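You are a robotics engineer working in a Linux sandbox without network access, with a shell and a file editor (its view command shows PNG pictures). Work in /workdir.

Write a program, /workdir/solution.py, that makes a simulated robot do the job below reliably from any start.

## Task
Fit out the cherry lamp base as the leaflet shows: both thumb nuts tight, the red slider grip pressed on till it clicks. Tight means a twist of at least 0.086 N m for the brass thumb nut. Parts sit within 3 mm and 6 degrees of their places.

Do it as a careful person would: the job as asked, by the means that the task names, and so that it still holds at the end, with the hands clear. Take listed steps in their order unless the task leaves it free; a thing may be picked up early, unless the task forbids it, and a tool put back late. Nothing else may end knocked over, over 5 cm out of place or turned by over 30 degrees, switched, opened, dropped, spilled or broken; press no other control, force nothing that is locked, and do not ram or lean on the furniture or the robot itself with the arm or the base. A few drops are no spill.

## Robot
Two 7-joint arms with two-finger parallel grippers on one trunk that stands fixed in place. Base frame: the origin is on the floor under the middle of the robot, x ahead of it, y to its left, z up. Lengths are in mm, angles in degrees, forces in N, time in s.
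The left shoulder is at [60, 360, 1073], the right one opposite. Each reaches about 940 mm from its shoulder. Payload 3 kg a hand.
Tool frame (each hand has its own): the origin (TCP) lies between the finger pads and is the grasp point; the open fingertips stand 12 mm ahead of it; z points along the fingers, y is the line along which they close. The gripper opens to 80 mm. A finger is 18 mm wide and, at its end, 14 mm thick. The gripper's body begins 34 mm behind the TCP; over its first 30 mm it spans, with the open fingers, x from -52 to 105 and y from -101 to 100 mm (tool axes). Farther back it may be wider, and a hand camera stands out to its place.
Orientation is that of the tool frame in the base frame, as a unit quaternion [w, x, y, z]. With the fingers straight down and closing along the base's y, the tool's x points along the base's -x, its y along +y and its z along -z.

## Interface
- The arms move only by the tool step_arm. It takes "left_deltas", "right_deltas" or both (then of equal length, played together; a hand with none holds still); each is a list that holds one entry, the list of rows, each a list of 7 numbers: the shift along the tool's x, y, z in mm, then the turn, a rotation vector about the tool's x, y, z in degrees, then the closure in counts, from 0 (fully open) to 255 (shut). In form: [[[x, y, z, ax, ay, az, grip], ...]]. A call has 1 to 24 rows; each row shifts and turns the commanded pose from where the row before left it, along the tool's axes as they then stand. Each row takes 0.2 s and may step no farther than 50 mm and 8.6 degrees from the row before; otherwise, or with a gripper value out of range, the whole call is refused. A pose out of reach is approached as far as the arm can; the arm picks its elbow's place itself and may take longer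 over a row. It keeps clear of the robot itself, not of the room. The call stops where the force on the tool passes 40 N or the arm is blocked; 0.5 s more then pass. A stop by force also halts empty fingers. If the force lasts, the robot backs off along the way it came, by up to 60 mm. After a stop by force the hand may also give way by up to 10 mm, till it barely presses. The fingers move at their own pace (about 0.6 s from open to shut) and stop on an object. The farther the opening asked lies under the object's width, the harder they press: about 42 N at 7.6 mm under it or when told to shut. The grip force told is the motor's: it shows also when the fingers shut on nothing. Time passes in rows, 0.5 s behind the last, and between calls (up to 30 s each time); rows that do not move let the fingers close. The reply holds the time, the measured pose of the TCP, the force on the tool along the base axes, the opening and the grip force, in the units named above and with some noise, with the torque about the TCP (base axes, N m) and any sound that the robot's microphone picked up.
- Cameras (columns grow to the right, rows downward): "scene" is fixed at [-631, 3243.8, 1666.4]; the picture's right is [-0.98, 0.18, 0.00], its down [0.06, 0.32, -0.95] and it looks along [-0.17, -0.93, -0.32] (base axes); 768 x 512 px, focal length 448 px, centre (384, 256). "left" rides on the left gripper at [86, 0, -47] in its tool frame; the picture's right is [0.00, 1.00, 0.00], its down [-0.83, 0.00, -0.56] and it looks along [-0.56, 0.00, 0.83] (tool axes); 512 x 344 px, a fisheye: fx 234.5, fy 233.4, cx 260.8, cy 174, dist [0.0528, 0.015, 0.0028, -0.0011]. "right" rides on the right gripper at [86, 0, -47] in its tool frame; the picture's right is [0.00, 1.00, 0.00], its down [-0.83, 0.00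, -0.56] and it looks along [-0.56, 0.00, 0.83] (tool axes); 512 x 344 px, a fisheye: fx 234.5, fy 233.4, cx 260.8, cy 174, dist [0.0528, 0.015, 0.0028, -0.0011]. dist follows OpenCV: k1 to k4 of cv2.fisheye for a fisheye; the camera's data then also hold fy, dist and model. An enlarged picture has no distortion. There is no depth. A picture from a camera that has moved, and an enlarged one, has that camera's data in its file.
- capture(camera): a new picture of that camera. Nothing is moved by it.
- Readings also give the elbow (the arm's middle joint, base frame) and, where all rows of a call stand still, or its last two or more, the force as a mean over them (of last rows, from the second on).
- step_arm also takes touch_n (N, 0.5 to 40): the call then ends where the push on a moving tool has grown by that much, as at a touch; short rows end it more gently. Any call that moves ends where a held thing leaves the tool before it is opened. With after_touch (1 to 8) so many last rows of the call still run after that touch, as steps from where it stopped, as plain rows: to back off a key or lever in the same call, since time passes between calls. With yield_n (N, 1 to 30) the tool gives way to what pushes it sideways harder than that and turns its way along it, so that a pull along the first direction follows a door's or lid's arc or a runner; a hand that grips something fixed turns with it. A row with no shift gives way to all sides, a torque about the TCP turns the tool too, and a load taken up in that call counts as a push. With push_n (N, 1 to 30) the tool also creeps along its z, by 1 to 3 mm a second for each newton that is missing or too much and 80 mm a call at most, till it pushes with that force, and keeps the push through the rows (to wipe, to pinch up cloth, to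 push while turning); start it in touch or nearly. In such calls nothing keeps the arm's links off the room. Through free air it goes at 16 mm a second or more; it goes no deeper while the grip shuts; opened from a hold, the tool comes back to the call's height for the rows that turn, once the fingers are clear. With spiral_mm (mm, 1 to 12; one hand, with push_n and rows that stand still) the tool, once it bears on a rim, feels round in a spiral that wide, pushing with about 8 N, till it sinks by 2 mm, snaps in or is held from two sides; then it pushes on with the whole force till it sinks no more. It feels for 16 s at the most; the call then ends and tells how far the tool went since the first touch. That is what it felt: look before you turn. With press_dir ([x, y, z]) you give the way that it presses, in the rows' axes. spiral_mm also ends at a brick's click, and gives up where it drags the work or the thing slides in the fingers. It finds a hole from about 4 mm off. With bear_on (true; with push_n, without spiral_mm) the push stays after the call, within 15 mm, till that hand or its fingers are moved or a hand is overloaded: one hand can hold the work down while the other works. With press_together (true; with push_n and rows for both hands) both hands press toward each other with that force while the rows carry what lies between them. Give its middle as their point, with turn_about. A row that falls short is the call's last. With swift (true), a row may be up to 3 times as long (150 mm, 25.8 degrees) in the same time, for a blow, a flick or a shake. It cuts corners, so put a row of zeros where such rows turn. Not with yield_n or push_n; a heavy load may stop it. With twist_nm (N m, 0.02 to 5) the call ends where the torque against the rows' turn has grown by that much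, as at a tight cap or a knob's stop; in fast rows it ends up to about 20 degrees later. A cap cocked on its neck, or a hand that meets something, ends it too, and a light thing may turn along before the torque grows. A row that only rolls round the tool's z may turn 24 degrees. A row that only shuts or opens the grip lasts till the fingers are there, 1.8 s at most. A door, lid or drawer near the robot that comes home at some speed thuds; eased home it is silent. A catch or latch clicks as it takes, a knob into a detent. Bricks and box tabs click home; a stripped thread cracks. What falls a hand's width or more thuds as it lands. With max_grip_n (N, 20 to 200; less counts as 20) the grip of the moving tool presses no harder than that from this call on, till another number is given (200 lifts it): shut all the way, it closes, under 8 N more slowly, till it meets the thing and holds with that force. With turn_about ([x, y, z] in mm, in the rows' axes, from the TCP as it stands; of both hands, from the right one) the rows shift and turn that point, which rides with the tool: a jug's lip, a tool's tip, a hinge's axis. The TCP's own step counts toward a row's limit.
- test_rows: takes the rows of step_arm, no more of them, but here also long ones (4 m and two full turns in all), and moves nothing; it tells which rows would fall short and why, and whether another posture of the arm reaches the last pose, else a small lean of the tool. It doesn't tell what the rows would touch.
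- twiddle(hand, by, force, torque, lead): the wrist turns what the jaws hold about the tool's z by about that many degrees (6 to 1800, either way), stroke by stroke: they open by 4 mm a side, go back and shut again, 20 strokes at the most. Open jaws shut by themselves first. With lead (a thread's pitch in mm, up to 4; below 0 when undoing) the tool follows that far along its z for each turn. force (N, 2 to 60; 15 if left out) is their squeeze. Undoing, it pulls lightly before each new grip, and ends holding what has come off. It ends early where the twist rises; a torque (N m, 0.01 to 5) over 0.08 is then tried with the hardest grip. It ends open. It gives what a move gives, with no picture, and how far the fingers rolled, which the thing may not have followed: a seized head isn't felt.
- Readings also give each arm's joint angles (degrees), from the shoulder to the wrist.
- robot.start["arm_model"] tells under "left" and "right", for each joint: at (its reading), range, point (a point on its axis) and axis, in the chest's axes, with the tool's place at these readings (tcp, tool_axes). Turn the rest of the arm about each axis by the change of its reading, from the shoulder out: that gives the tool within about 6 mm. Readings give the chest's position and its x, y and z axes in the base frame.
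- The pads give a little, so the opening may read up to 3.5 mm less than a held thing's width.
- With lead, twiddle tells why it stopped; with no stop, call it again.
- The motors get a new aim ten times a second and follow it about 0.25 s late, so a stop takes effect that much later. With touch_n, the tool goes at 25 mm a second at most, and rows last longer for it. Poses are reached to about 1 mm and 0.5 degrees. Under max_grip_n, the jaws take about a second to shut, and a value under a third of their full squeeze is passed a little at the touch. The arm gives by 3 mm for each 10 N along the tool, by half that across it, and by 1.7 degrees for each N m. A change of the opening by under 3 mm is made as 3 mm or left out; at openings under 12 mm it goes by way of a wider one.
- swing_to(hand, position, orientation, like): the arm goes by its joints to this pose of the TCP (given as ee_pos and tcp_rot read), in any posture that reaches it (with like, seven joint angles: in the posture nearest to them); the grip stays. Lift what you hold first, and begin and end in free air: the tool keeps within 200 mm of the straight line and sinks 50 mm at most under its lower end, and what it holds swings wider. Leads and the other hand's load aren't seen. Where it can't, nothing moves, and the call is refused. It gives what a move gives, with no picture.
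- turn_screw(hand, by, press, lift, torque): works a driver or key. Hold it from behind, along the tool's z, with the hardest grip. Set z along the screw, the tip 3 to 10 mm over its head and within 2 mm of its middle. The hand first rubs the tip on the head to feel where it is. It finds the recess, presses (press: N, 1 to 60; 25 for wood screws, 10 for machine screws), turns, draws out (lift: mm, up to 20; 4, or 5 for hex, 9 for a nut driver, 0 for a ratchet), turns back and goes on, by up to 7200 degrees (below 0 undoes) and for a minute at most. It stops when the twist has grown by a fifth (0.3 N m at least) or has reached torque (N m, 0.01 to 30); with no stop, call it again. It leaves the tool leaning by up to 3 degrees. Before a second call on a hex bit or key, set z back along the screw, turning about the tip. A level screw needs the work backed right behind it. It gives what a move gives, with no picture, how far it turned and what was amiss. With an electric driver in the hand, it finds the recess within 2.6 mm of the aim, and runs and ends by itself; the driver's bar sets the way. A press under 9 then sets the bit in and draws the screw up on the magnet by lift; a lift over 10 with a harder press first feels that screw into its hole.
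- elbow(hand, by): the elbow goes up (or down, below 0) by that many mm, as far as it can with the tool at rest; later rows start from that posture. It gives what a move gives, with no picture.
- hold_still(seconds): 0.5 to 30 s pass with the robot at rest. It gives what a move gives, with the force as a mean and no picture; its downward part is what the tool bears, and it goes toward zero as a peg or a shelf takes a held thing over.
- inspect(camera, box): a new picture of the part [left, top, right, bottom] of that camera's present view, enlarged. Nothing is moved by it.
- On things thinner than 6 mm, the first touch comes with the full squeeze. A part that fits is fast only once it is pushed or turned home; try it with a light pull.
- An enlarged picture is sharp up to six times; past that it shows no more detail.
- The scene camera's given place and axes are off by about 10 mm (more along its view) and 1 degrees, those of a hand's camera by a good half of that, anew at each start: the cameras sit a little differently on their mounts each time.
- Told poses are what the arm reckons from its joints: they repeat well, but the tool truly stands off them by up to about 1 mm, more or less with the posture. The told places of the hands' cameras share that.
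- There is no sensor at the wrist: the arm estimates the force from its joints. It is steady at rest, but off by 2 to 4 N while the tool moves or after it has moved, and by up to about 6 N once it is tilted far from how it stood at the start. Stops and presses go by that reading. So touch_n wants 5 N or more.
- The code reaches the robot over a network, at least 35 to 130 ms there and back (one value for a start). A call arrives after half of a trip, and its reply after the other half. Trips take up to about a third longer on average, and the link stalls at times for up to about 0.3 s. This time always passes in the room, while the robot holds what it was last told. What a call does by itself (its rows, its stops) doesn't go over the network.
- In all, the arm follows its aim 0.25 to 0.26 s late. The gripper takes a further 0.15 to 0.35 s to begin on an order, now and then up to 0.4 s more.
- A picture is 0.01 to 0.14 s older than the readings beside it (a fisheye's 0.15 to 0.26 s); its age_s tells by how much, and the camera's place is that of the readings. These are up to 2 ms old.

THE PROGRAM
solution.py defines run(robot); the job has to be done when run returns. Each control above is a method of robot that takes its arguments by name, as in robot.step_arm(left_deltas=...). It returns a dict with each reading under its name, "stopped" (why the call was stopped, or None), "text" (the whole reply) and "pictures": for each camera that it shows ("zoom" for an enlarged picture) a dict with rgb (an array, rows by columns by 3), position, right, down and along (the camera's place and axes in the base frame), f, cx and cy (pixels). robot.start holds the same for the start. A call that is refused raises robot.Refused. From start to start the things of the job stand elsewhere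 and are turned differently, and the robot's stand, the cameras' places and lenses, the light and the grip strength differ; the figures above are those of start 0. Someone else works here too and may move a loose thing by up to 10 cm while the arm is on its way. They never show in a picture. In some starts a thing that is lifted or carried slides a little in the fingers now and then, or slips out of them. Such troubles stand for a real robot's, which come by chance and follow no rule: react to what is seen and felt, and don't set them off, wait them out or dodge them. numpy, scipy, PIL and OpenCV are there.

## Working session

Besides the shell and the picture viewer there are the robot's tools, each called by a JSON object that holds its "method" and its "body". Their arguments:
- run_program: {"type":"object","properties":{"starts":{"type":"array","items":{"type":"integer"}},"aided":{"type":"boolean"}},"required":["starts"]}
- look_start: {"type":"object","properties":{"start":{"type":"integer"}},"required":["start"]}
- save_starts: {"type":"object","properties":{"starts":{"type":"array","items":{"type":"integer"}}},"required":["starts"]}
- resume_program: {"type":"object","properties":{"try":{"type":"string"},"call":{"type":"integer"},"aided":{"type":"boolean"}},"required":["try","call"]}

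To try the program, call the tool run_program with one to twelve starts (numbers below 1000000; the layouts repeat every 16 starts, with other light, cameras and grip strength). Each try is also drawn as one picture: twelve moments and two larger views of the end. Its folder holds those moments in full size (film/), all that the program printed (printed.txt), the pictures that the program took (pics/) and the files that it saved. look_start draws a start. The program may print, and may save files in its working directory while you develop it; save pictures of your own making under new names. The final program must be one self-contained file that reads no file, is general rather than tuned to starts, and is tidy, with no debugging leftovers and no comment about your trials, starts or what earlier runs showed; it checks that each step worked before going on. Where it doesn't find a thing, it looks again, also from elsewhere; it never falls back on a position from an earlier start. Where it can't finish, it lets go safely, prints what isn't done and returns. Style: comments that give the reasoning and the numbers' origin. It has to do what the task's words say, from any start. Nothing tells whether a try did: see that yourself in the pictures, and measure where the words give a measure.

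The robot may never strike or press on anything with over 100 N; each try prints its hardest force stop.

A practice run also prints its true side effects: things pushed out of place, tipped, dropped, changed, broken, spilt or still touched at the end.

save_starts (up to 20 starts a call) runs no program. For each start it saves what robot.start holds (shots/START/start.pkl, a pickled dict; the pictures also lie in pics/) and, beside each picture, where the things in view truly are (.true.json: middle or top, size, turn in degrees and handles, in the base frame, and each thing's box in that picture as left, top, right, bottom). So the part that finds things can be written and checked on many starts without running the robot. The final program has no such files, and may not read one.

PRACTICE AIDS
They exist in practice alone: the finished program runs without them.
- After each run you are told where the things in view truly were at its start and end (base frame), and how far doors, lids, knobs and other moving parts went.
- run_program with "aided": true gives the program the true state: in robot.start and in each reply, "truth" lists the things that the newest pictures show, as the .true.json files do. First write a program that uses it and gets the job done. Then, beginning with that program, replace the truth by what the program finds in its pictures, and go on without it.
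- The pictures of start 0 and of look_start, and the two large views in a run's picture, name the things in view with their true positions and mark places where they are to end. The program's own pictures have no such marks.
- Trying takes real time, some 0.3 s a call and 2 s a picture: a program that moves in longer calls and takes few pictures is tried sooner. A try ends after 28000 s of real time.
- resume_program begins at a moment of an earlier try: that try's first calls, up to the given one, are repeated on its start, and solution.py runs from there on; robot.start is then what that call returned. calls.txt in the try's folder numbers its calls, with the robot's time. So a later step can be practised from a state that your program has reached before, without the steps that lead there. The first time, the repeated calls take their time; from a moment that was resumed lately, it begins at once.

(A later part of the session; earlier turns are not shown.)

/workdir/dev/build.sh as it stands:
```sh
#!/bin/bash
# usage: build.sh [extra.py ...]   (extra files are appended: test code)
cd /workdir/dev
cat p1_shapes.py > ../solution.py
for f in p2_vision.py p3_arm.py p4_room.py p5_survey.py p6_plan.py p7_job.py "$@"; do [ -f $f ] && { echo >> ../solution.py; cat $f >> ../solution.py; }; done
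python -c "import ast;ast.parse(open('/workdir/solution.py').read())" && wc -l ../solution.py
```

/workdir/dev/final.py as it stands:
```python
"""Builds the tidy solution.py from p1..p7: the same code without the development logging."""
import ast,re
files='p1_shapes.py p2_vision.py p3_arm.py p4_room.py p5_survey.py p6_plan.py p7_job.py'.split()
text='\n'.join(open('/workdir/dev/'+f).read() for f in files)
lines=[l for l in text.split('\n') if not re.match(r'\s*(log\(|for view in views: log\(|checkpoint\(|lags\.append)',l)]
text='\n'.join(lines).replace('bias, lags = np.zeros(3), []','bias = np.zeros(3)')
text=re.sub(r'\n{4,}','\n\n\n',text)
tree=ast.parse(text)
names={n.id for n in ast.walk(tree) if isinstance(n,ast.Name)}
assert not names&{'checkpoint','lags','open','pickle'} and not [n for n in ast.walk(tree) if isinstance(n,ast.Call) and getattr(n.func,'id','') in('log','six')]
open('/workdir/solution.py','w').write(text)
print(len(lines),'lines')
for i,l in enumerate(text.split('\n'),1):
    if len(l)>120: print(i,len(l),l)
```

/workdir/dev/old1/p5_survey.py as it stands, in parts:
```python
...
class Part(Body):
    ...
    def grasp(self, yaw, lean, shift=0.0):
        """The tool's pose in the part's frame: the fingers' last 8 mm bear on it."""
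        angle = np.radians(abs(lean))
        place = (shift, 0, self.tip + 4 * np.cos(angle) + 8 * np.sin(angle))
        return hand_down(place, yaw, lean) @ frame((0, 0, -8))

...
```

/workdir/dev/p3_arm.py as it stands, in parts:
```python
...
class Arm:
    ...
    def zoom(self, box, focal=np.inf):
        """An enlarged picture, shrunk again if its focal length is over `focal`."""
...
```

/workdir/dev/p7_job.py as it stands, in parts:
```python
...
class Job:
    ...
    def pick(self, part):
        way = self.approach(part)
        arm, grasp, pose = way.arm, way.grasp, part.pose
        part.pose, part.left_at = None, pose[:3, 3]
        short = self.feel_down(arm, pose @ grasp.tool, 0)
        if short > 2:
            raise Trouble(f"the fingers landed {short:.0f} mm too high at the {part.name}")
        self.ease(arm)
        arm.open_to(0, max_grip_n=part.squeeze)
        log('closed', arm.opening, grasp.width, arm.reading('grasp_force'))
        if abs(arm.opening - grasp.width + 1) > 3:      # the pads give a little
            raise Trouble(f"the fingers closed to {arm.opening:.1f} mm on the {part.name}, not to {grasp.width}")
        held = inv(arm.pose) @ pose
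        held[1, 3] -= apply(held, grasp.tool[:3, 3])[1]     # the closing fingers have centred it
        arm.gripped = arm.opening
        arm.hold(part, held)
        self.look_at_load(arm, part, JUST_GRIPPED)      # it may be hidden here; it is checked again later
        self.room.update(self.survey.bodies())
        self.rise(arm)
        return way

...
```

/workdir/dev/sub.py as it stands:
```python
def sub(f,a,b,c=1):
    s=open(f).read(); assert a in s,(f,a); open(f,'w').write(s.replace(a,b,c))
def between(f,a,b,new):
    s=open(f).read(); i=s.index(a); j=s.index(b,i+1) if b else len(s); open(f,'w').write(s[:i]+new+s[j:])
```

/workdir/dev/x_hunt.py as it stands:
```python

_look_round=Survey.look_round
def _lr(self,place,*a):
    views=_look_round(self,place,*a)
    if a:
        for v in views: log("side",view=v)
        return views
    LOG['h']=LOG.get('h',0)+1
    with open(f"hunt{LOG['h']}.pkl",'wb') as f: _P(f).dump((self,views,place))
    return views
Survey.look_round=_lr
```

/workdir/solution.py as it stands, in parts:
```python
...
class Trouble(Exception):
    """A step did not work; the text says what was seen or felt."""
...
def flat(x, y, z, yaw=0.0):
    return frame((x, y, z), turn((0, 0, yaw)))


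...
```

View /workdir/dev/v.png

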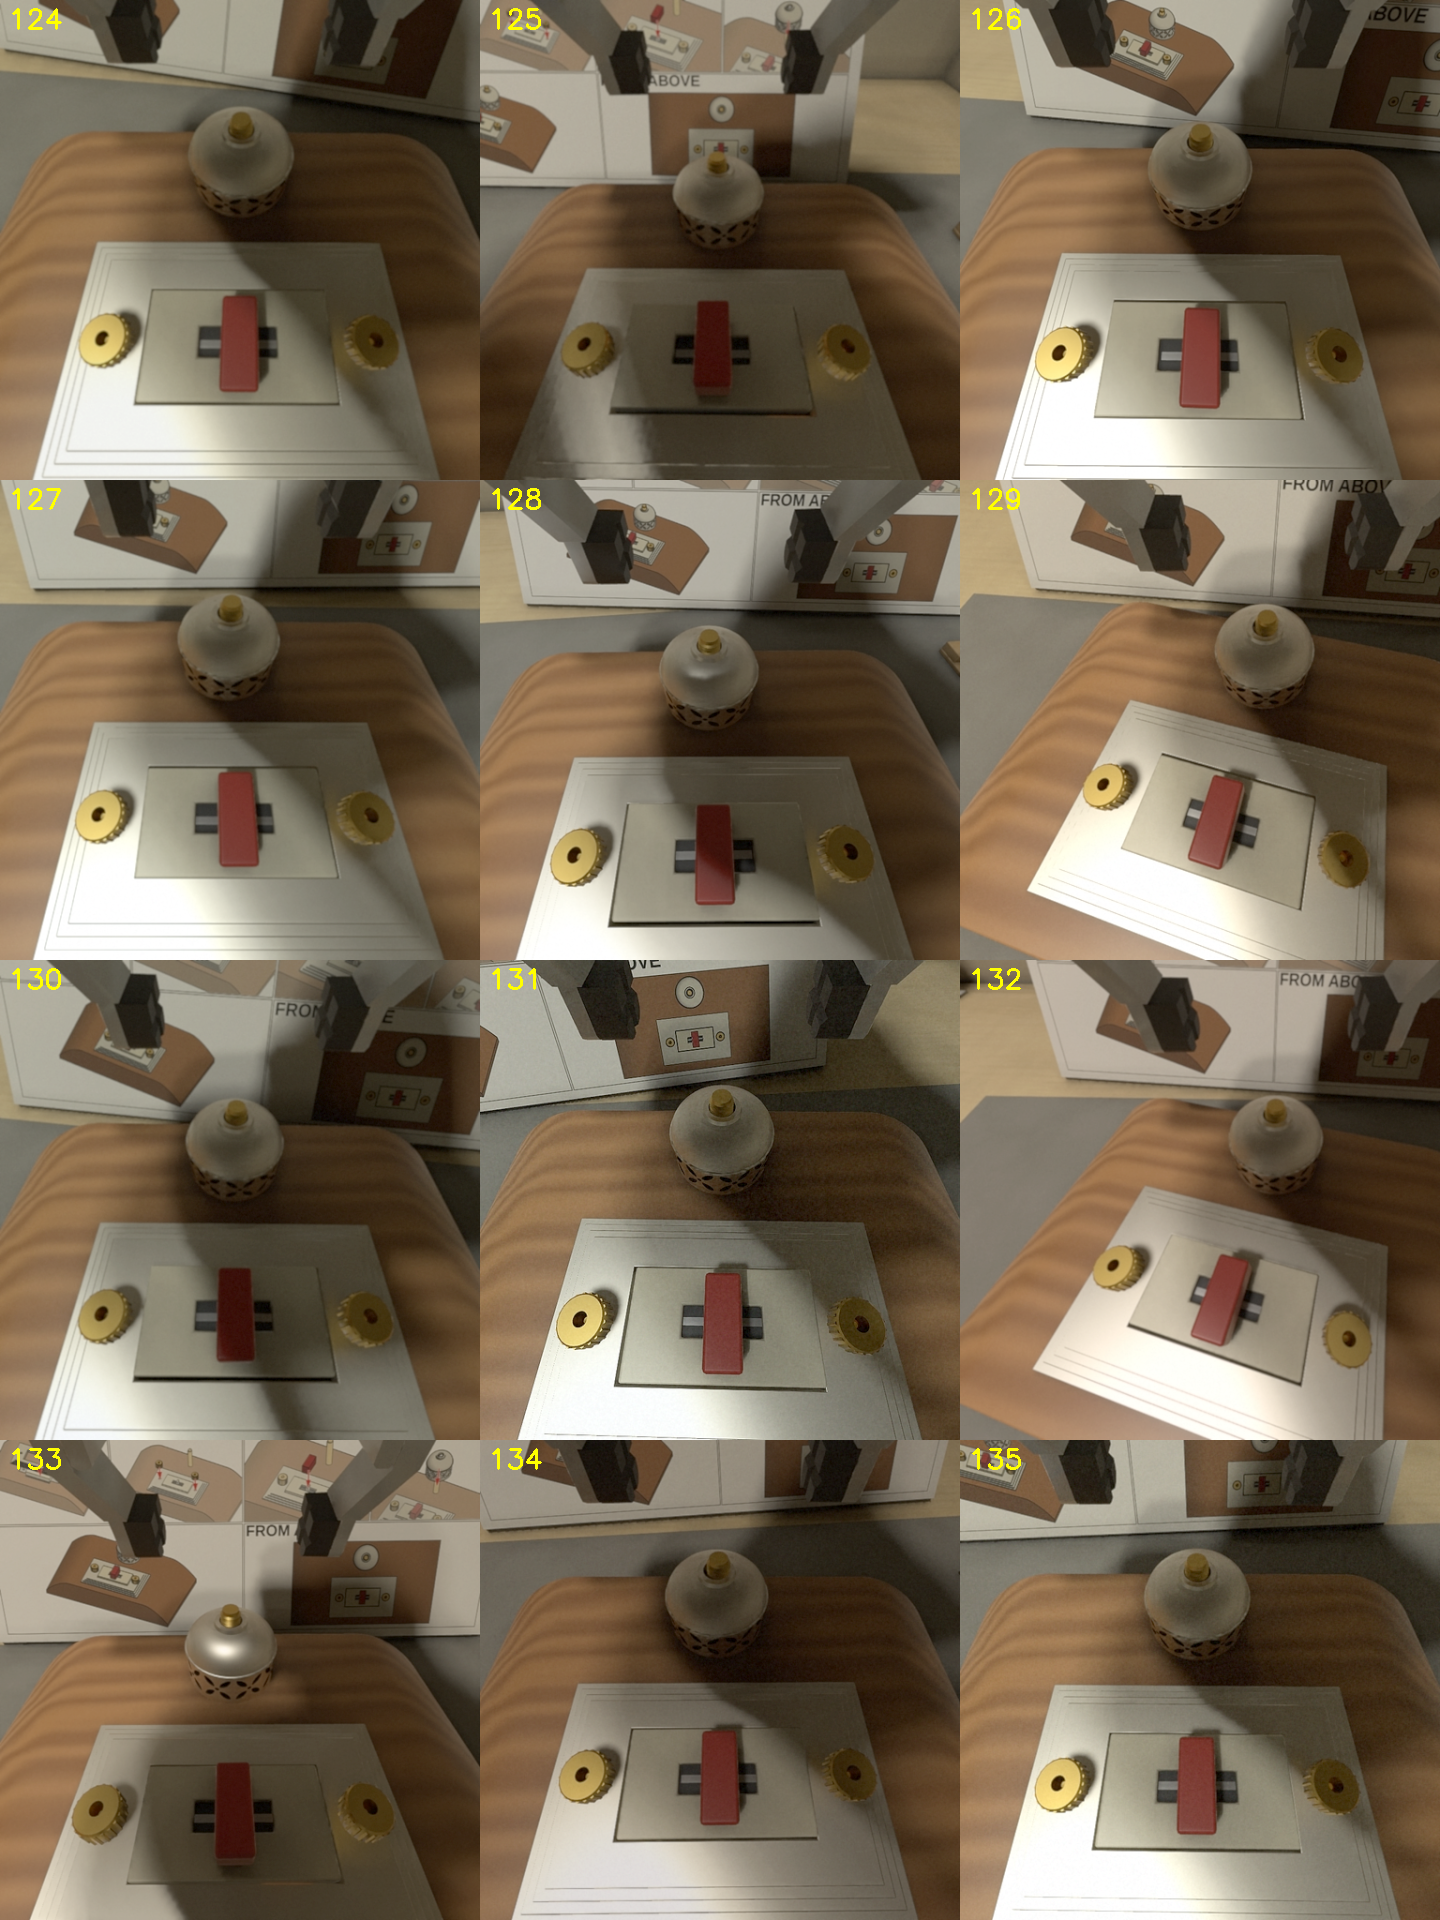

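```bash
cd /workdir/dev && ls ../runs/053_start126/pics/*zoom.png | sed 's/.*pics.//' | tr '\n' ' ' ; python - <<'EOF'
import glob,cv2,numpy as np
fs=sorted(glob.glob('/workdir/runs/053_start126/pics/*zoom.png'))[20:68]
ims=[]
for f in fs:
    im=cv2.imread(f)[::-1,::-1]; im=cv2.resize(im,(240,240),interpolation=cv2.INTER_AREA)
    im=np.ascontiguousarray((255*(im/255)**0.7).astype(np.uint8)); cv2.putText(im,f.split('/')[-1][:3],(4,18),0,0.6,(0,255,255),2); ims.append(im)
cv2.imwrite('v.png',np.vstack([np.hstack(ims[i:i+8]) for i in range(0,48,8)]))
EOF
```

```text
001_zoom.png 002_zoom.png 009_zoom.png 014_zoom.png 018_zoom.png 023_zoom.png 027_zoom.png 034_zoom.png 039_zoom.png 043_zoom.png 048_zoom.png 053_zoom.png 057_zoom.png 062_zoom.png 068_zoom.png 073_zoom.png 077_zoom.png 082_zoom.png 086_zoom.png 096_zoom.png 101_zoom.png 105_zoom.png 110_zoom.png 118_zoom.png 128_zoom.png 134_zoom.png 135_zoom.png 160_zoom.png 161_zoom.png 167_zoom.png 176_zoom.png 184_zoom.png 187_zoom.png 190_zoom.png 194_zoom.png 201_zoom.png 205_zoom.png 210_zoom.png 214_zoom.png 218_zoom.png 225_zoom.png 229_zoom.png 233_zoom.png 237_zoom.png 245_zoom.png 249_zoom.png 253_zoom.png 258_zoom.png 262_zoom.png 271_zoom.png 275_zoom.png 279_zoom.png 283_zoom.png 287_zoom.png 290_zoom.png 293_zoom.png 300_zoom.png 306_zoom.png 316_zoom.png 319_zoom.png 322_zoom.png 328_zoom.png 333_zoom.png 342_zoom.png 345_zoom.png 349_zoom.png 355_zoom.png 361_zoom.png 370_zoom.png 373_zoom.png 377_zoom.png 383_zoom.png 388_zoom.png 397_zoom.png 400_zoom.png 403_zoom.png 410_zoom.png 418_zoom.png 427_zoom.png 433_zoom.png 450_zoom.png 458_zoom.png 465_zoom.png 466_zoom.png 490_zoom.png 491_zoom.png 496_zoom.png 506_zoom.png 511_zoom.png 512_zoom.png 523_zoom.png 540_zoom.png 541_zoom.png 546_zoom.png 555_zoom.png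 560_zoom.png 561_zoom.png 580_zoom.png 581_zoom.png 586_zoom.png 595_zoom.png 600_zoom.png 615_zoom.png 625_zoom.png 630_zoom.png 631_zoom.png 676_zoom.png 677_zoom.png 682_zoom.png 686_zoom.png 690_zoom.png 694_zoom.png 698_zoom.png 704_zoom.png 708_zoom.png 712_zoom.png 717_zoom.png 722_zoom.png 730_zoom.png 735_zoom.png 750_zoom.png 760_zoom.png 765_zoom.png 766_zoom.png 810_zoom.png 811_zoom.png 815_zoom.png 823_zoom.png 828_zoom.png 829_zoom.png 830_zoom.png 851_zoom.png 852_zoom.png 856_zoom.png 865_zoom.png 871_zoom.png 872_zoom.png 890_zoom.png 891_zoom.png 
```

View /workdir/dev/v.png

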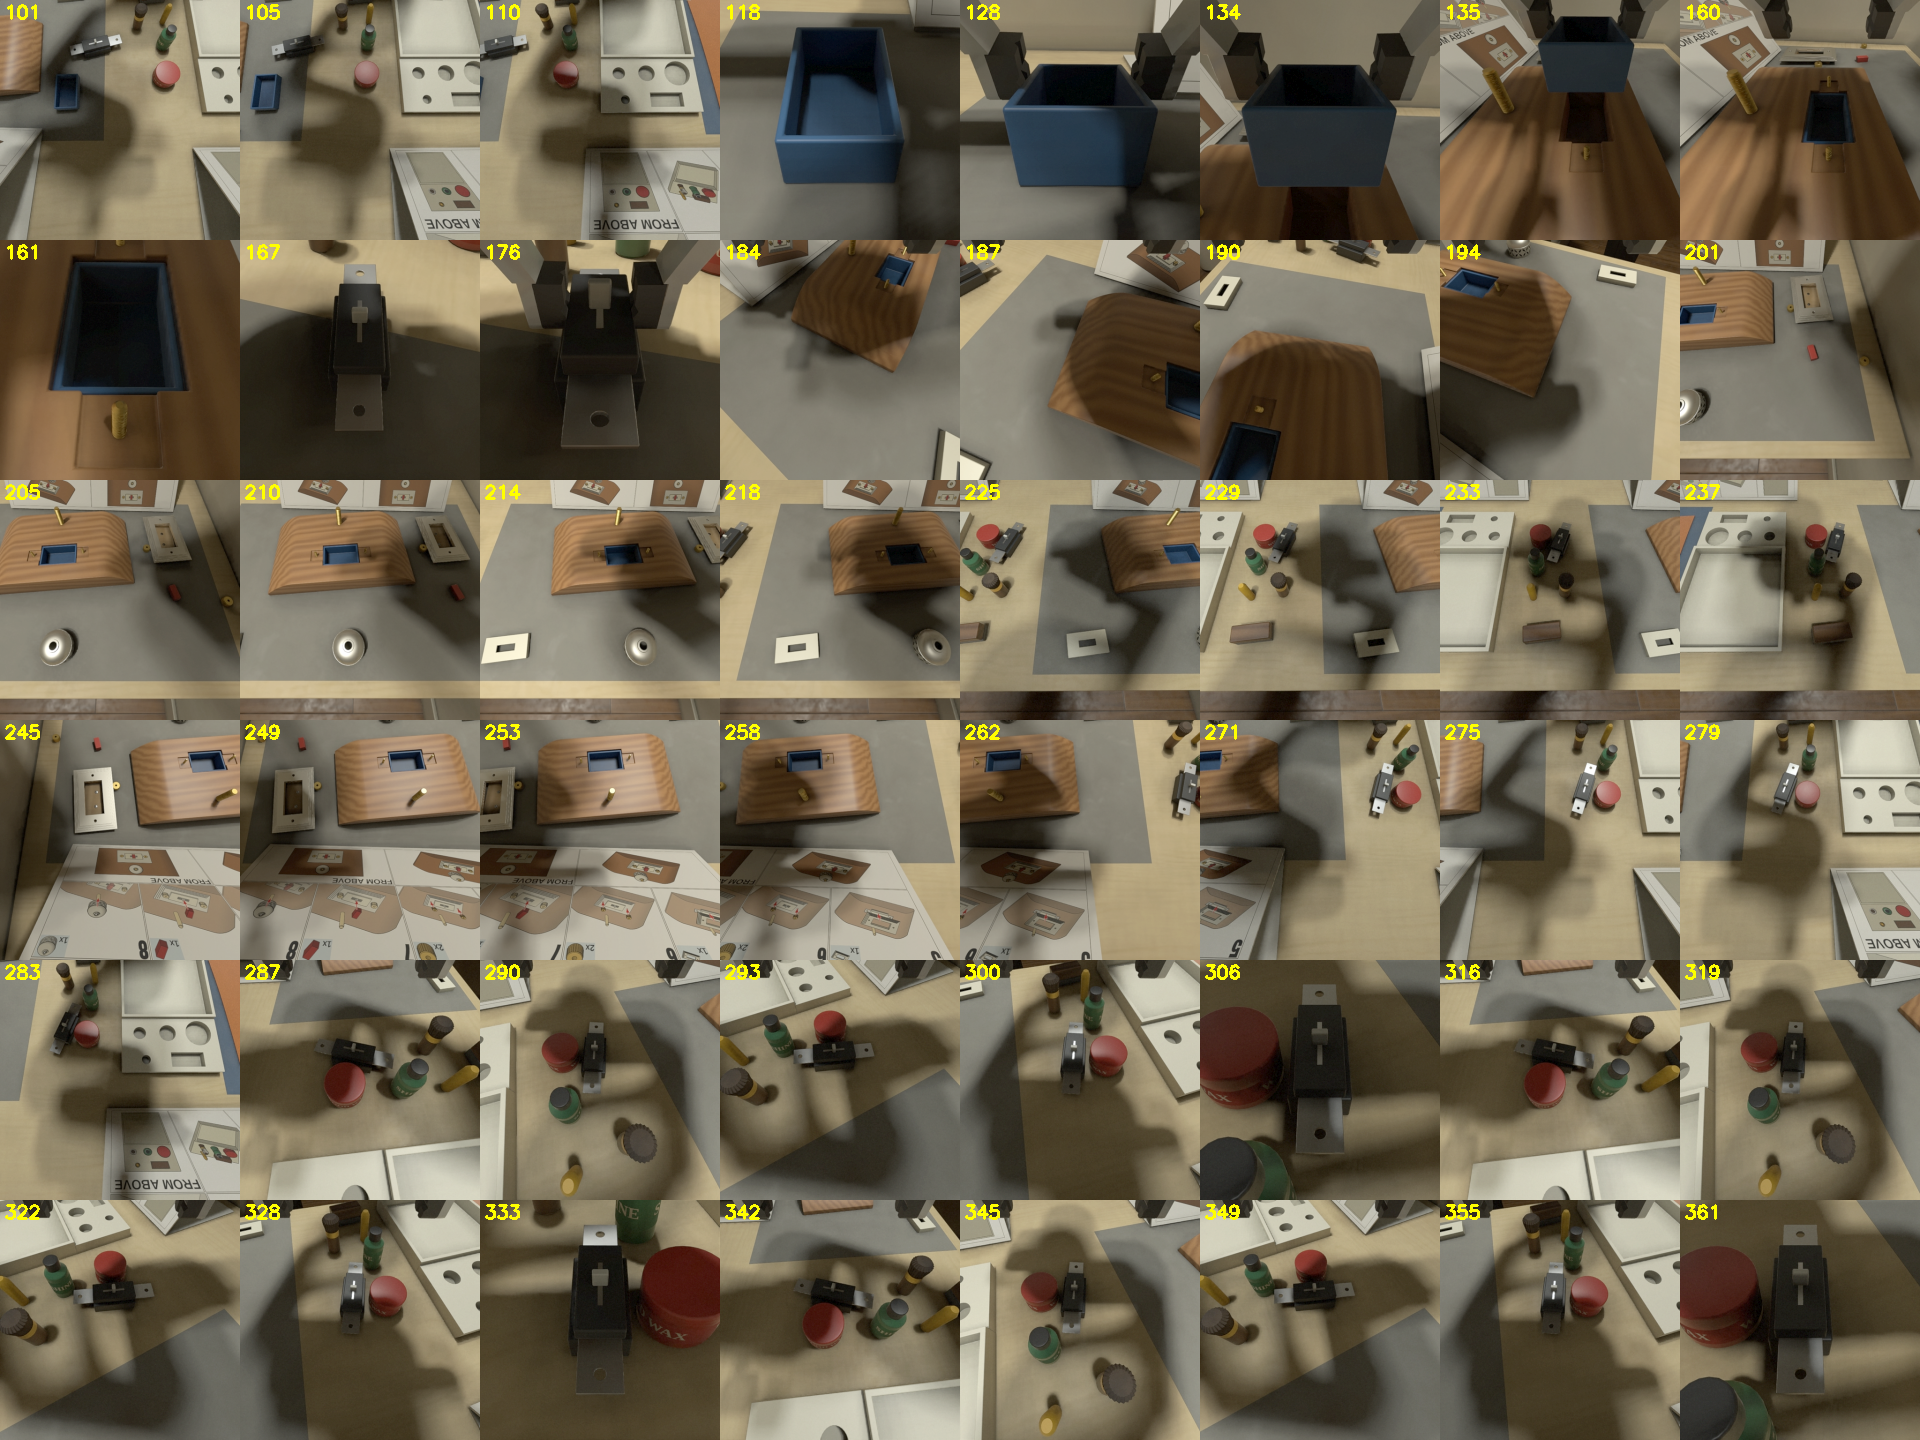

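```bash
cd /workdir/dev && python - <<'EOF'
from sub import *
f='p7_job.py'
sub(f,"""        if short > 2:
            raise Trouble(f"the fingers landed""","""        if short > 2:
            self.trying.append(pose @ grasp.tool @ flat(0, 0, 0, 180))      # turned round, they would land there again
            raise Trouble(f"the fingers landed""")
EOF
./build.sh x_log.py x_hunt.py
```

```text
2383 ../solution.py
```

{"method": "run_program", "body": {"starts": [136,137,138,139,140,141,142,143,144,145,146,147]}}

```text
start 136: the program ran to its end; ended at 935 s after 486 calls; force stops 0; side effects: none; picture: runs/054_start136/film.png
truly, at the start (base frame, mm): cherry lamp base middle [803.0, -196.0, 785.0], turned -91.0 degrees; pocket liner middle [824.0, 60.0, 753.0], turned -65.0 degrees; dimmer module middle [716.0, 73.0, 760.0], turned -17.0 degrees; dimmer insert middle [603.0, 54.0, 745.0], turned -3.0 degrees; stepped switch plate middle [792.0, -412.0, 756.0], turned 0.0 degrees; pierced dome middle [589.0, -227.0, 758.0], turned -58.0 degrees; brass thumb nut middle [597.0, -287.0, 745.0], turned 169.0 degrees; brass thumb nut middle [636.0, -66.0, 745.0], turned -149.0 degrees; slider grip middle [675.0, -132.0, 746.0], turned 52.0 degrees; dusting brush middle [662.0, 160.0, 775.0], turned -90.0 degrees; small buffing block middle [587.0, 200.0, 758.0], turned -84.0 degrees; filler wax stick middle [652.0, 220.0, 771.0], turned -90.0 degrees; sealed polish flask middle [712.0, 215.0, 776.0], turned -90.0 degrees; sealed wax pot middle [787.0, 210.0, 757.0], turned -90.0 degrees
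truly, at the end (base frame, mm): cherry lamp base middle [802.0, -197.0, 785.0], turned -91.0 degrees; pocket liner middle [776.0, -197.0, 769.0], turned 89.0 degrees; dimmer module middle [777.0, -196.0, 783.0], turned 89.0 degrees; dimmer insert middle [777.0, -196.0, 791.0], turned 89.0 degrees; stepped switch plate middle [777.0, -196.0, 790.0], turned 89.0 degrees; pierced dome middle [853.0, -198.0, 804.0], turned -41.0 degrees; brass thumb nut middle [775.0, -242.0, 799.0], turned -109.0 degrees; brass thumb nut middle [777.0, -150.0, 799.0], turned -108.0 degrees; slider grip middle [777.0, -196.0, 804.0], turned 89.0 degrees
Setback: the right hand was stopped on its way up: stopped in row 4 (right hand): the held thing left the tool; the commanded pose is now the measured one.
The lamp base is fitted out.

start 137: the program ran to its end; ended at 992 s after 552 calls; force stops 0; side effects: none; picture: runs/054_start137/film.png
truly, at the start (base frame, mm): cherry lamp base middle [763.0, -190.0, 785.0], turned -89.0 degrees; pocket liner middle [858.0, 10.0, 753.0], turned 128.0 degrees; dimmer module middle [663.0, 14.0, 760.0], turned -28.0 degrees; dimmer insert middle [593.0, -112.0, 745.0], turned 132.0 degrees; stepped switch plate middle [790.0, -412.0, 756.0], turned -1.0 degrees; pierced dome middle [644.0, -379.0, 758.0], turned -75.0 degrees; brass thumb nut middle [595.0, -262.0, 745.0], turned 98.0 degrees; slider grip middle [788.0, 44.0, 746.0], turned -162.0 degrees; small buffing block middle [587.0, 200.0, 758.0], turned -84.0 degrees; dusting brush middle [662.0, 160.0, 775.0], turned -90.0 degrees; filler wax stick middle [652.0, 220.0, 771.0], turned -90.0 degrees
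truly, at the end (base frame, mm): cherry lamp base middle [763.0, -190.0, 785.0], turned -88.0 degrees; pocket liner middle [737.0, -190.0, 769.0], turned 92.0 degrees; dimmer module middle [737.0, -190.0, 783.0], turned -88.0 degrees; dimmer insert middle [737.0, -190.0, 791.0], turned 91.0 degrees; stepped switch plate middle [737.0, -190.0, 790.0], turned -89.0 degrees; pierced dome middle [813.0, -188.0, 804.0], turned -73.0 degrees; brass thumb nut middle [738.0, -236.0, 799.0], turned -168.0 degrees; brass thumb nut middle [735.0, -145.0, 799.0], turned 144.0 degrees; slider grip middle [737.0, -190.0, 804.0], turned 91.0 degrees
Setback: the fingers closed to 0.0 mm on the pocket liner, not to 42.6.
The lamp base is fitted out.

start 138: the program ran to its end; ended at 881 s after 459 calls; force stops 0; side effects: none; picture: runs/054_start138/film.png
truly, at the start (base frame, mm): cherry lamp base middle [803.0, -171.0, 785.0], turned -94.0 degrees; pocket liner middle [870.0, 133.0, 753.0], turned -44.0 degrees; dimmer module middle [747.0, 68.0, 760.0], turned 59.0 degrees; dimmer insert middle [635.0, -120.0, 745.0], turned -101.0 degrees; stepped switch plate middle [842.0, -412.0, 756.0], turned 0.0 degrees; pierced dome middle [579.0, -228.0, 758.0], turned 96.0 degrees; brass thumb nut middle [636.0, -48.0, 745.0], turned 174.0 degrees; brass thumb nut middle [739.0, -369.0, 745.0], turned 144.0 degrees; slider grip middle [635.0, -303.0, 746.0], turned 128.0 degrees; small buffing block middle [637.0, 200.0, 758.0], turned -84.0 degrees; dusting brush middle [712.0, 160.0, 775.0], turned -90.0 degrees; filler wax stick middle [702.0, 220.0, 771.0], turned -90.0 degrees; sealed polish flask middle [762.0, 215.0, 776.0], turned -90.0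 degrees
truly, at the end (base frame, mm): cherry lamp base middle [802.0, -170.0, 785.0], turned -94.0 degrees; pocket liner middle [776.0, -169.0, 769.0], turned -94.0 degrees; dimmer module middle [775.0, -168.0, 783.0], turned -94.0 degrees; dimmer insert middle [776.0, -168.0, 791.0], turned -94.0 degrees; stepped switch plate middle [775.0, -168.0, 790.0], turned 86.0 degrees; pierced dome middle [852.0, -174.0, 804.0], turned 93.0 degrees; brass thumb nut middle [779.0, -123.0, 799.0], turned -145.0 degrees; brass thumb nut middle [773.0, -214.0, 799.0], turned 138.0 degrees; slider grip middle [775.0, -168.0, 804.0], turned 86.0 degrees
The lamp base is fitted out.

start 139: the program ran to its end; ended at 1112 s after 596 calls; force stops 0; side effects: none; picture: runs/054_start139/film.png
truly, at the start (base frame, mm): cherry lamp base middle [772.0, -190.0, 785.0], turned -90.0 degrees; pocket liner middle [761.0, 131.0, 753.0], turned 176.0 degrees; dimmer module middle [771.0, 15.0, 760.0], turned -143.0 degrees; dimmer insert middle [880.0, 117.0, 745.0], turned -66.0 degrees; stepped switch plate middle [792.0, -412.0, 756.0], turned 0.0 degrees; pierced dome middle [613.0, -343.0, 758.0], turned -161.0 degrees; brass thumb nut middle [602.0, -178.0, 745.0], turned 70.0 degrees; slider grip middle [636.0, -253.0, 746.0], turned -78.0 degrees; dusting brush middle [662.0, 160.0, 775.0], turned -90.0 degrees; small buffing block middle [587.0, 200.0, 758.0], turned -84.0 degrees; filler wax stick middle [652.0, 220.0, 771.0], turned -90.0 degrees; sealed polish flask middle [712.0, 215.0, 776.0], turned -90.0 degrees; sealed wax pot middle [787.0, 210.0, 757.0], turned -90.0 degrees; care caddy middle [711.0, 375.0, 755.0], turned -90.0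 degrees
truly, at the end (base frame, mm): cherry lamp base middle [770.0, -191.0, 785.0], turned -90.0 degrees; pocket liner middle [744.0, -192.0, 769.0], turned -90.0 degrees; dimmer module middle [744.0, -192.0, 783.0], turned -90.0 degrees; dimmer insert middle [744.0, -192.0, 791.0], turned 90.0 degrees; stepped switch plate middle [745.0, -191.0, 790.0], turned 90.0 degrees; pierced dome middle [821.0, -191.0, 804.0], turned -161.0 degrees; brass thumb nut middle [744.0, -145.0, 799.0], turned 107.0 degrees; brass thumb nut middle [744.0, -237.0, 799.0], turned 68.0 degrees; slider grip middle [744.0, -192.0, 804.0], turned -89.0 degrees
The lamp base is fitted out.

start 140: the program ran to its end; ended at 1133 s after 582 calls; force stops 0; side effects: none; picture: runs/054_start140/film.png
truly, at the start (base frame, mm): cherry lamp base middle [750.0, -203.0, 785.0], turned -84.0 degrees; pocket liner middle [714.0, 90.0, 753.0], turned 65.0 degrees; dimmer module middle [591.0, 68.0, 760.0], turned 79.0 degrees; dimmer insert middle [879.0, 103.0, 745.0], turned 126.0 degrees; stepped switch plate middle [791.0, -415.0, 756.0], turned -4.0 degrees; pierced dome middle [585.0, -275.0, 758.0], turned 42.0 degrees; brass thumb nut middle [589.0, -19.0, 745.0], turned 100.0 degrees; brass thumb nut middle [754.0, -484.0, 745.0], turned -73.0 degrees; slider grip middle [850.0, -32.0, 746.0], turned 84.0 degrees; dusting brush middle [662.0, 160.0, 775.0], turned -90.0 degrees; filler wax stick middle [652.0, 220.0, 771.0], turned -90.0 degrees; sealed polish flask middle [712.0, 215.0, 776.0], turned -90.0 degrees; small buffing block middle [587.0, 200.0, 758.0], turned -84.0 degrees; sealed wax pot middle [787.0, 210.0, 757.0], turned -90.0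 degrees; care caddy middle [711.0, 375.0, 755.0], turned -90.0 degrees
truly, at the end (base frame, mm): cherry lamp base middle [749.0, -204.0, 785.0], turned -83.0 degrees; pocket liner middle [723.0, -207.0, 769.0], turned -83.0 degrees; dimmer module middle [723.0, -207.0, 783.0], turned -83.0 degrees; dimmer insert middle [723.0, -206.0, 791.0], turned -83.0 degrees; stepped switch plate middle [723.0, -207.0, 790.0], turned -83.0 degrees; pierced dome middle [799.0, -198.0, 804.0], turned 49.0 degrees; brass thumb nut middle [717.0, -162.0, 799.0], turned 144.0 degrees; brass thumb nut middle [728.0, -253.0, 799.0], turned 62.0 degrees; slider grip middle [723.0, -207.0, 804.0], turned -83.0 degrees
Setback: the pocket liner is not seen to sit in its place.
The lamp base is fitted out.

start 141: the program ran to its end; ended at 856 s after 453 calls; force stops 0; side effects: none; picture: runs/054_start141/film.png
truly, at the start (base frame, mm): cherry lamp base middle [757.0, 320.0, 785.0], turned -43.0 degrees; pocket liner middle [506.0, 294.0, 753.0], turned -18.0 degrees; dimmer module middle [554.0, 472.0, 760.0], turned -85.0 degrees; dimmer insert middle [427.0, 398.0, 745.0], turned -119.0 degrees; stepped switch plate middle [922.0, 198.0, 756.0], turned 45.0 degrees; pierced dome middle [838.0, 48.0, 758.0], turned -150.0 degrees; brass thumb nut middle [733.0, 163.0, 745.0], turned -168.0 degrees; brass thumb nut middle [768.0, 114.0, 745.0], turned 43.0 degrees; slider grip middle [661.0, 119.0, 746.0], turned -11.0 degrees; dusting brush middle [426.0, 511.0, 775.0], turned -45.0 degrees; filler wax stick middle [376.0, 546.0, 771.0], turned -45.0 degrees; sealed polish flask middle [422.0, 585.0, 776.0], turned -45.0 degrees; small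 buffing block middle [344.0, 486.0, 758.0], turned -39.0 degrees; sealed wax pot middle [479.0, 634.0, 757.0], turned -45.0 degrees; leaflet middle [833.0, 543.0, 873.0], turned -44.0 degrees; care caddy middle [308.0, 697.0, 755.0], turned -45.0 degrees
truly, at the end (base frame, mm): cherry lamp base middle [754.0, 319.0, 785.0], turned -43.0 degrees; pocket liner middle [736.0, 300.0, 769.0], turned -43.0 degrees; dimmer module middle [736.0, 301.0, 783.0], turned 137.0 degrees; dimmer insert middle [736.0, 301.0, 791.0], turned 137.0 degrees; stepped switch plate middle [736.0, 300.0, 790.0], turned -43.0 degrees; pierced dome middle [789.0, 355.0, 804.0], turned -88.0 degrees; brass thumb nut middle [770.0, 268.0, 799.0], turned -129.0 degrees; brass thumb nut middle [703.0, 331.0, 799.0], turned 53.0 degrees; slider grip middle [736.0, 301.0, 804.0], turned -43.0 degrees; dusting brush middle [426.0, 511.0, 775.0], turned -45.0 degrees; filler wax stick middle [376.0, 546.0, 771.0], turned -45.0 degrees; sealed polish flask middle [422.0, 585.0, 776.0], turned -45.0 degrees; small buffing block middle [344.0, 486.0, 758.0], turned -39.0 degrees; sealed wax pot middle [479.0, 634.0, 757.0], turned -45.0 degrees; care caddy middle [308.0, 697.0, 755.0], turned -45.0 degrees
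The lamp base is fitted out.

start 142: the program ran to its end; ended at 1069 s after 626 calls; force stops 0; side effects: none; picture: runs/054_start142/film.png
truly, at the start (base frame, mm): cherry lamp base middle [751.0, -192.0, 785.0], turned -85.0 degrees; pocket liner middle [821.0, 13.0, 753.0], turned 2.0 degrees; dimmer module middle [721.0, 67.0, 760.0], turned -75.0 degrees; dimmer insert middle [574.0, -1.0, 745.0], turned -84.0 degrees; stepped switch plate middle [792.0, -415.0, 756.0], turned 6.0 degrees; pierced dome middle [575.0, -211.0, 758.0], turned -176.0 degrees; brass thumb nut middle [765.0, -371.0, 745.0], turned 84.0 degrees; brass thumb nut middle [649.0, -507.0, 745.0], turned -170.0 degrees; slider grip middle [665.0, -413.0, 746.0], turned 104.0 degrees; dusting brush middle [662.0, 160.0, 775.0], turned -90.0 degrees; small buffing block middle [587.0, 200.0, 758.0], turned -84.0 degrees; filler wax stick middle [652.0, 220.0, 771.0], turned -90.0 degrees; sealed polish flask middle [712.0, 215.0, 776.0], turned -90.0 degrees
truly, at the end (base frame, mm): cherry lamp base middle [749.0, -193.0, 785.0], turned -86.0 degrees; dimmer module middle [723.0, -194.0, 783.0], turned -86.0 degrees; dimmer insert middle [724.0, -194.0, 791.0], turned -86.0 degrees; stepped switch plate middle [724.0, -195.0, 790.0], turned 94.0 degrees; pierced dome middle [798.0, -189.0, 804.0], turned -171.0 degrees; brass thumb nut middle [726.0, -241.0, 799.0], turned -155.0 degrees; brass thumb nut middle [719.0, -149.0, 799.0], turned -8.0 degrees; slider grip middle [723.0, -194.0, 804.0], turned 94.0 degrees
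Setback: the right arm was stopped on its way: stopped (right hand): the held thing left the tool; the commanded pose is now the measured one.
The lamp base is fitted out.

start 143: the program ran to its end; ended at 991 s after 525 calls; force stops 0; side effects: none; picture: runs/054_start143/film.png
truly, at the start (base frame, mm): cherry lamp base middle [772.0, -163.0, 785.0], turned -90.0 degrees; pocket liner middle [719.0, 83.0, 753.0], turned -172.0 degrees; dimmer module middle [603.0, 86.0, 760.0], turned -168.0 degrees; dimmer insert middle [586.0, -177.0, 745.0], turned 46.0 degrees; stepped switch plate middle [792.0, -412.0, 756.0], turned 0.0 degrees; pierced dome middle [607.0, -321.0, 758.0], turned 137.0 degrees; brass thumb nut middle [897.0, -281.0, 745.0], turned -118.0 degrees; slider grip middle [658.0, -122.0, 746.0], turned -74.0 degrees; small buffing block middle [587.0, 200.0, 758.0], turned -84.0 degrees; dusting brush middle [662.0, 160.0, 775.0], turned -90.0 degrees; filler wax stick middle [652.0, 220.0, 771.0], turned -90.0 degrees; sealed polish flask middle [712.0, 215.0, 776.0], turned -90.0 degrees; sealed wax pot middle [787.0, 210.0, 757.0], turned -90.0 degrees
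truly, at the end (base frame, mm): cherry lamp base middle [771.0, -163.0, 785.0], turned -90.0 degrees; pocket liner middle [745.0, -163.0, 769.0], turned 90.0 degrees; dimmer module middle [745.0, -164.0, 783.0], turned 90.0 degrees; dimmer insert middle [745.0, -164.0, 791.0], turned -90.0 degrees; stepped switch plate middle [744.0, -163.0, 790.0], turned -90.0 degrees; pierced dome middle [821.0, -163.0, 804.0], turned 137.0 degrees; brass thumb nut middle [745.0, -117.0, 799.0], turned -83.0 degrees; brass thumb nut middle [745.0, -209.0, 799.0], turned 115.0 degrees; slider grip middle [745.0, -164.0, 804.0], turned -90.0 degrees
Setback: the dimmer module has slipped out of the fingers.
The lamp base is fitted out.

start 144: the program ran to its end; ended at 945 s after 530 calls; force stops 0; side effects: none; picture: runs/054_start144/film.png
truly, at the start (base frame, mm): cherry lamp base middle [742.0, -187.0, 785.0], turned -95.0 degrees; pocket liner middle [785.0, 135.0, 753.0], turned 161.0 degrees; dimmer module middle [673.0, 109.0, 760.0], turned 5.0 degrees; dimmer insert middle [632.0, 46.0, 745.0], turned 11.0 degrees; stepped switch plate middle [790.0, -407.0, 756.0], turned -2.0 degrees; pierced dome middle [568.0, -483.0, 758.0], turned -151.0 degrees; brass thumb nut middle [695.0, 16.0, 745.0], turned 157.0 degrees; brass thumb nut middle [543.0, -110.0, 745.0], turned -111.0 degrees; slider grip middle [609.0, -392.0, 746.0], turned -12.0 degrees
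truly, at the end (base frame, mm): cherry lamp base middle [740.0, -187.0, 785.0], turned -95.0 degrees; dimmer module middle [713.0, -185.0, 783.0], turned -95.0 degrees; dimmer insert middle [714.0, -185.0, 791.0], turned 84.0 degrees; stepped switch plate middle [714.0, -185.0, 790.0], turned 84.0 degrees; pierced dome middle [790.0, -192.0, 804.0], turned -66.0 degrees; brass thumb nut middle [710.0, -231.0, 799.0], turned -113.0 degrees; brass thumb nut middle [718.0, -139.0, 799.0], turned -60.0 degrees; slider grip middle [713.0, -185.0, 804.0], turned -95.0 degrees
The lamp base is fitted out.

start 145: the program ran to its end; ended at 826 s after 423 calls; force stops 0; side effects: none; picture: runs/054_start145/film.png
truly, at the start (base frame, mm): cherry lamp base middle [785.0, -172.0, 785.0], turned -99.0 degrees; pocket liner middle [630.0, -115.0, 753.0], turned -169.0 degrees; dimmer module middle [790.0, 17.0, 760.0], turned -2.0 degrees; dimmer insert middle [632.0, 72.0, 745.0], turned -55.0 degrees; stepped switch plate middle [792.0, -412.0, 756.0], turned 0.0 degrees; pierced dome middle [561.0, -325.0, 758.0], turned -21.0 degrees; brass thumb nut middle [623.0, -442.0, 745.0], turned 168.0 degrees; brass thumb nut middle [696.0, -431.0, 745.0], turned 127.0 degrees; slider grip middle [642.0, -260.0, 746.0], turned 43.0 degrees; small buffing block middle [587.0, 200.0, 758.0], turned -84.0 degrees; dusting brush middle [662.0, 160.0, 775.0], turned -90.0 degrees; filler wax stick middle [652.0, 220.0, 771.0], turned -90.0 degrees
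truly, at the end (base frame, mm): cherry lamp base middle [783.0, -172.0, 785.0], turned -99.0 degrees; pocket liner middle [758.0, -168.0, 769.0], turned -99.0 degrees; dimmer module middle [758.0, -169.0, 783.0], turned 81.0 degrees; dimmer insert middle [758.0, -168.0, 791.0], turned 81.0 degrees; stepped switch plate middle [757.0, -168.0, 790.0], turned 81.0 degrees; pierced dome middle [832.0, -179.0, 804.0], turned -15.0 degrees; brass thumb nut middle [764.0, -123.0, 799.0], turned -81.0 degrees; brass thumb nut middle [750.0, -213.0, 799.0], turned 167.0 degrees; slider grip middle [758.0, -169.0, 804.0], turned 81.0 degrees
The lamp base is fitted out.

start 146: the program ran to its end; ended at 864 s after 461 calls; force stops 0; side effects: none; picture: runs/054_start146/film.png
truly, at the start (base frame, mm): cherry lamp base middle [811.0, -231.0, 785.0], turned -83.0 degrees; pocket liner middle [844.0, 46.0, 753.0], turned 101.0 degrees; dimmer module middle [623.0, 6.0, 760.0], turned 74.0 degrees; dimmer insert middle [589.0, -131.0, 745.0], turned -35.0 degrees; stepped switch plate middle [792.0, -462.0, 756.0], turned 0.0 degrees; pierced dome middle [568.0, -324.0, 758.0], turned 24.0 degrees; brass thumb nut middle [639.0, -194.0, 745.0], turned 15.0 degrees; brass thumb nut middle [656.0, -455.0, 745.0], turned -132.0 degrees; slider grip middle [625.0, -496.0, 746.0], turned 99.0 degrees; small buffing block middle [587.0, 150.0, 758.0], turned -84.0 degrees; dusting brush middle [662.0, 110.0, 775.0], turned -90.0 degrees; filler wax stick middle [652.0, 170.0, 771.0], turned -90.0 degrees
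truly, at the end (base frame, mm): cherry lamp base middle [809.0, -231.0, 785.0], turned -83.0 degrees; pocket liner middle [784.0, -234.0, 769.0], turned 97.0 degrees; dimmer module middle [784.0, -233.0, 783.0], turned -83.0 degrees; dimmer insert middle [784.0, -234.0, 791.0], turned -84.0 degrees; stepped switch plate middle [784.0, -234.0, 790.0], turned -83.0 degrees; pierced dome middle [859.0, -225.0, 804.0], turned 31.0 degrees; brass thumb nut middle [778.0, -188.0, 799.0], turned 72.0 degrees; brass thumb nut middle [789.0, -280.0, 799.0], turned -108.0 degrees
The lamp base is fitted out.

start 147: the program ran to its end; ended at 926 s after 506 calls; force stops 0; side effects: none; picture: runs/054_start147/film.png
truly, at the start (base frame, mm): cherry lamp base middle [781.0, -204.0, 785.0], turned -94.0 degrees; pocket liner middle [794.0, 49.0, 753.0], turned -131.0 degrees; dimmer module middle [595.0, 8.0, 760.0], turned 175.0 degrees; dimmer insert middle [535.0, -186.0, 745.0], turned 96.0 degrees; stepped switch plate middle [793.0, -416.0, 756.0], turned 0.0 degrees; pierced dome middle [605.0, -309.0, 758.0], turned -127.0 degrees; brass thumb nut middle [865.0, 19.0, 745.0], turned 180.0 degrees; brass thumb nut middle [644.0, -76.0, 745.0], turned -41.0 degrees; slider grip middle [724.0, 146.0, 746.0], turned 41.0 degrees; dusting brush middle [662.0, 160.0, 775.0], turned -90.0 degrees; small buffing block middle [587.0, 200.0, 758.0], turned -84.0 degrees; filler wax stick middle [652.0, 220.0, 771.0], turned -90.0 degrees; sealed polish flask middle [712.0, 215.0, 776.0], turned -90.0 degrees; sealed wax pot middle [787.0, 210.0, 757.0], turned -90.0 degrees; care caddy middle [711.0, 375.0, 755.0], turned -90.0 degrees
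truly, at the end (base frame, mm): cherry lamp base middle [778.0, -205.0, 785.0], turned -95.0 degrees; pocket liner middle [752.0, -203.0, 769.0], turned -95.0 degrees; dimmer module middle [752.0, -203.0, 783.0], turned -95.0 degrees; dimmer insert middle [752.0, -204.0, 791.0], turned -95.0 degrees; stepped switch plate middle [752.0, -203.0, 790.0], turned 85.0 degrees; pierced dome middle [828.0, -208.0, 804.0], turned -132.0 degrees; brass thumb nut middle [748.0, -248.0, 799.0], turned -137.0 degrees; brass thumb nut middle [756.0, -157.0, 799.0], turned 8.0 degrees; slider grip middle [752.0, -203.0, 804.0], turned -95.0 degrees
The lamp base is fitted out.
```

```bash
cd /workdir/dev && rm -f ../runs/*/hunt*.pkl; cat ../runs/05[0-4]_*/log.txt | grep -o "HEARD.*" | sort | uniq -c; for s in $(seq 136 147); do echo "$s twist-stops $(grep -c 'twist at the wrist rose' ../runs/054_start$s/log.txt) snap $(grep -c 'HEARD: snap' ../runs/054_start$s/log.txt) $(grep -E 'check (pocket|slider)' ../runs/054_start$s/log.txt | cut -d']' -f2 | cut -c1-50 | tr '\n' '|')"; done; grep -E "result|TROUBLE" ../runs/054_start1{36,40,42,43}/log.txt | cut -c1-190; python final.py; md5sum ../solution.py; diff ../solution.py final_v1.py; cp ../solution.py final_v2.py
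```

```text
     48 HEARD: snap
136 twist-stops 4 snap 1  check pocket liner 0.39 [ 0.05 -0.5  -0.02  0.5  | check slider grip 0.67 [-0.7   0.05  1.13  0.06 -|
137 twist-stops 4 snap 1  check pocket liner 0.36 [-0.2  -0.23 -0.32 -0.08 | check slider grip 0.65 [-0.3   0.69  0.69  0.02 -|
138 twist-stops 4 snap 1  check pocket liner 0.35 [-0.18  0.12 -0.09 -0.56 | check slider grip 0.77 [-0.42 -0.18  0.67  0.29  |
139 twist-stops 4 snap 1  check pocket liner 0.39 [ 0.36 -0.44  0.29 -0.22 | check slider grip 0.67 [ 1.08 -0.35  0.55  0.24  |
140 twist-stops 4 snap 1  check pocket liner 0.31 [-0.05  0.54  0.2  -0.38 | check slider grip 0.69 [-0.29  0.16  0.65 -0.11  |
141 twist-stops 4 snap 1  check pocket liner 0.33 [-0.24  0.48 -0.16 -0.62 | check slider grip 0.67 [-0.83  0.14  0.02 -0.03 -|
142 twist-stops 4 snap 1  check pocket liner 0.42 [-0.3  -0.15  0.29 -0.02 | check slider grip 0.65 [-0.42  0.01 -0.45  0.21  |
143 twist-stops 4 snap 1  check pocket liner 0.35 [-0.13 -0.05 -0.64 -0.04 | check slider grip 0.67 [ 0.68  0.06  1.12 -0.02  |
144 twist-stops 4 snap 1  check pocket liner 0.39 [ 0.11 -0.55  0.05  0.55 | check slider grip 0.7 [ 0.77 -0.27  0.64  0.37 -0|
145 twist-stops 4 snap 1  check pocket liner 0.34 [-0.24  0.35  0.35 -0.42 | check slider grip 0.7 [ 0.37  0.65  0.82 -0.4   1|
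146 twist-stops 4 snap 1  check pocket liner 0.35 [ 0.11  0.91  0.58 -0.65 | check slider grip 0.64 [-0.64  0.33 -0.06 -0.13 -|
147 twist-stops 4 snap 1  check pocket liner 0.52 [ 0.1   0.13 -0.24 -0.26 | check slider grip 0.65 [ 0.3   0.65  0.22 -0.19 -|
../runs/054_start136/log.txt:[834 c428] checkpoint TROUBLE the right hand was stopped on its way up: stopped in row 4 (right hand): the held thing left the tool; the commanded pose is now th
../runs/054_start136/log.txt:[856 c445] result pierced dome 86 0.59 [ 590.12 -252.81  740.3    -0.     -0.    -91.35] 0
../runs/054_start140/log.txt:[117 c96] checkpoint TROUBLE the pocket liner is not seen to sit in its place
../runs/054_start140/log.txt:[134 c109] result pocket liner 86 0.57 [ 724.13 -205.91  756.22    0.      0.    -83.74] 0
../runs/054_start140/log.txt:[304 c208] result dimmer insert 104 0.61 [758.24 122.41 740.3    0.     0.   -74.3 ] 0
../runs/054_start142/log.txt:[259 c235] checkpoint TROUBLE the right arm was stopped on its way: stopped (right hand): the held thing left the tool; the commanded pose is now the measured on
../runs/054_start142/log.txt:[281 c251] result switch plate 204 0.56 [ 785.91 -380.73  748.73  -14.95    0.05    0.03] 15
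../runs/054_start143/log.txt:[184 c158] checkpoint TROUBLE the dimmer module has slipped out of the fingers
../runs/054_start143/log.txt:[201 c171] result dimmer module 184 0.63 [ 746.22 -163.51  763.66   -0.     -0.    -90.08] 0
2302 lines
24904b2d1616be565552e80de1be96a8  ../solution.py
2076d2075
<             self.trying.append(pose @ grasp.tool @ flat(0, 0, 0, 180))      # turned round, they would land there again
```

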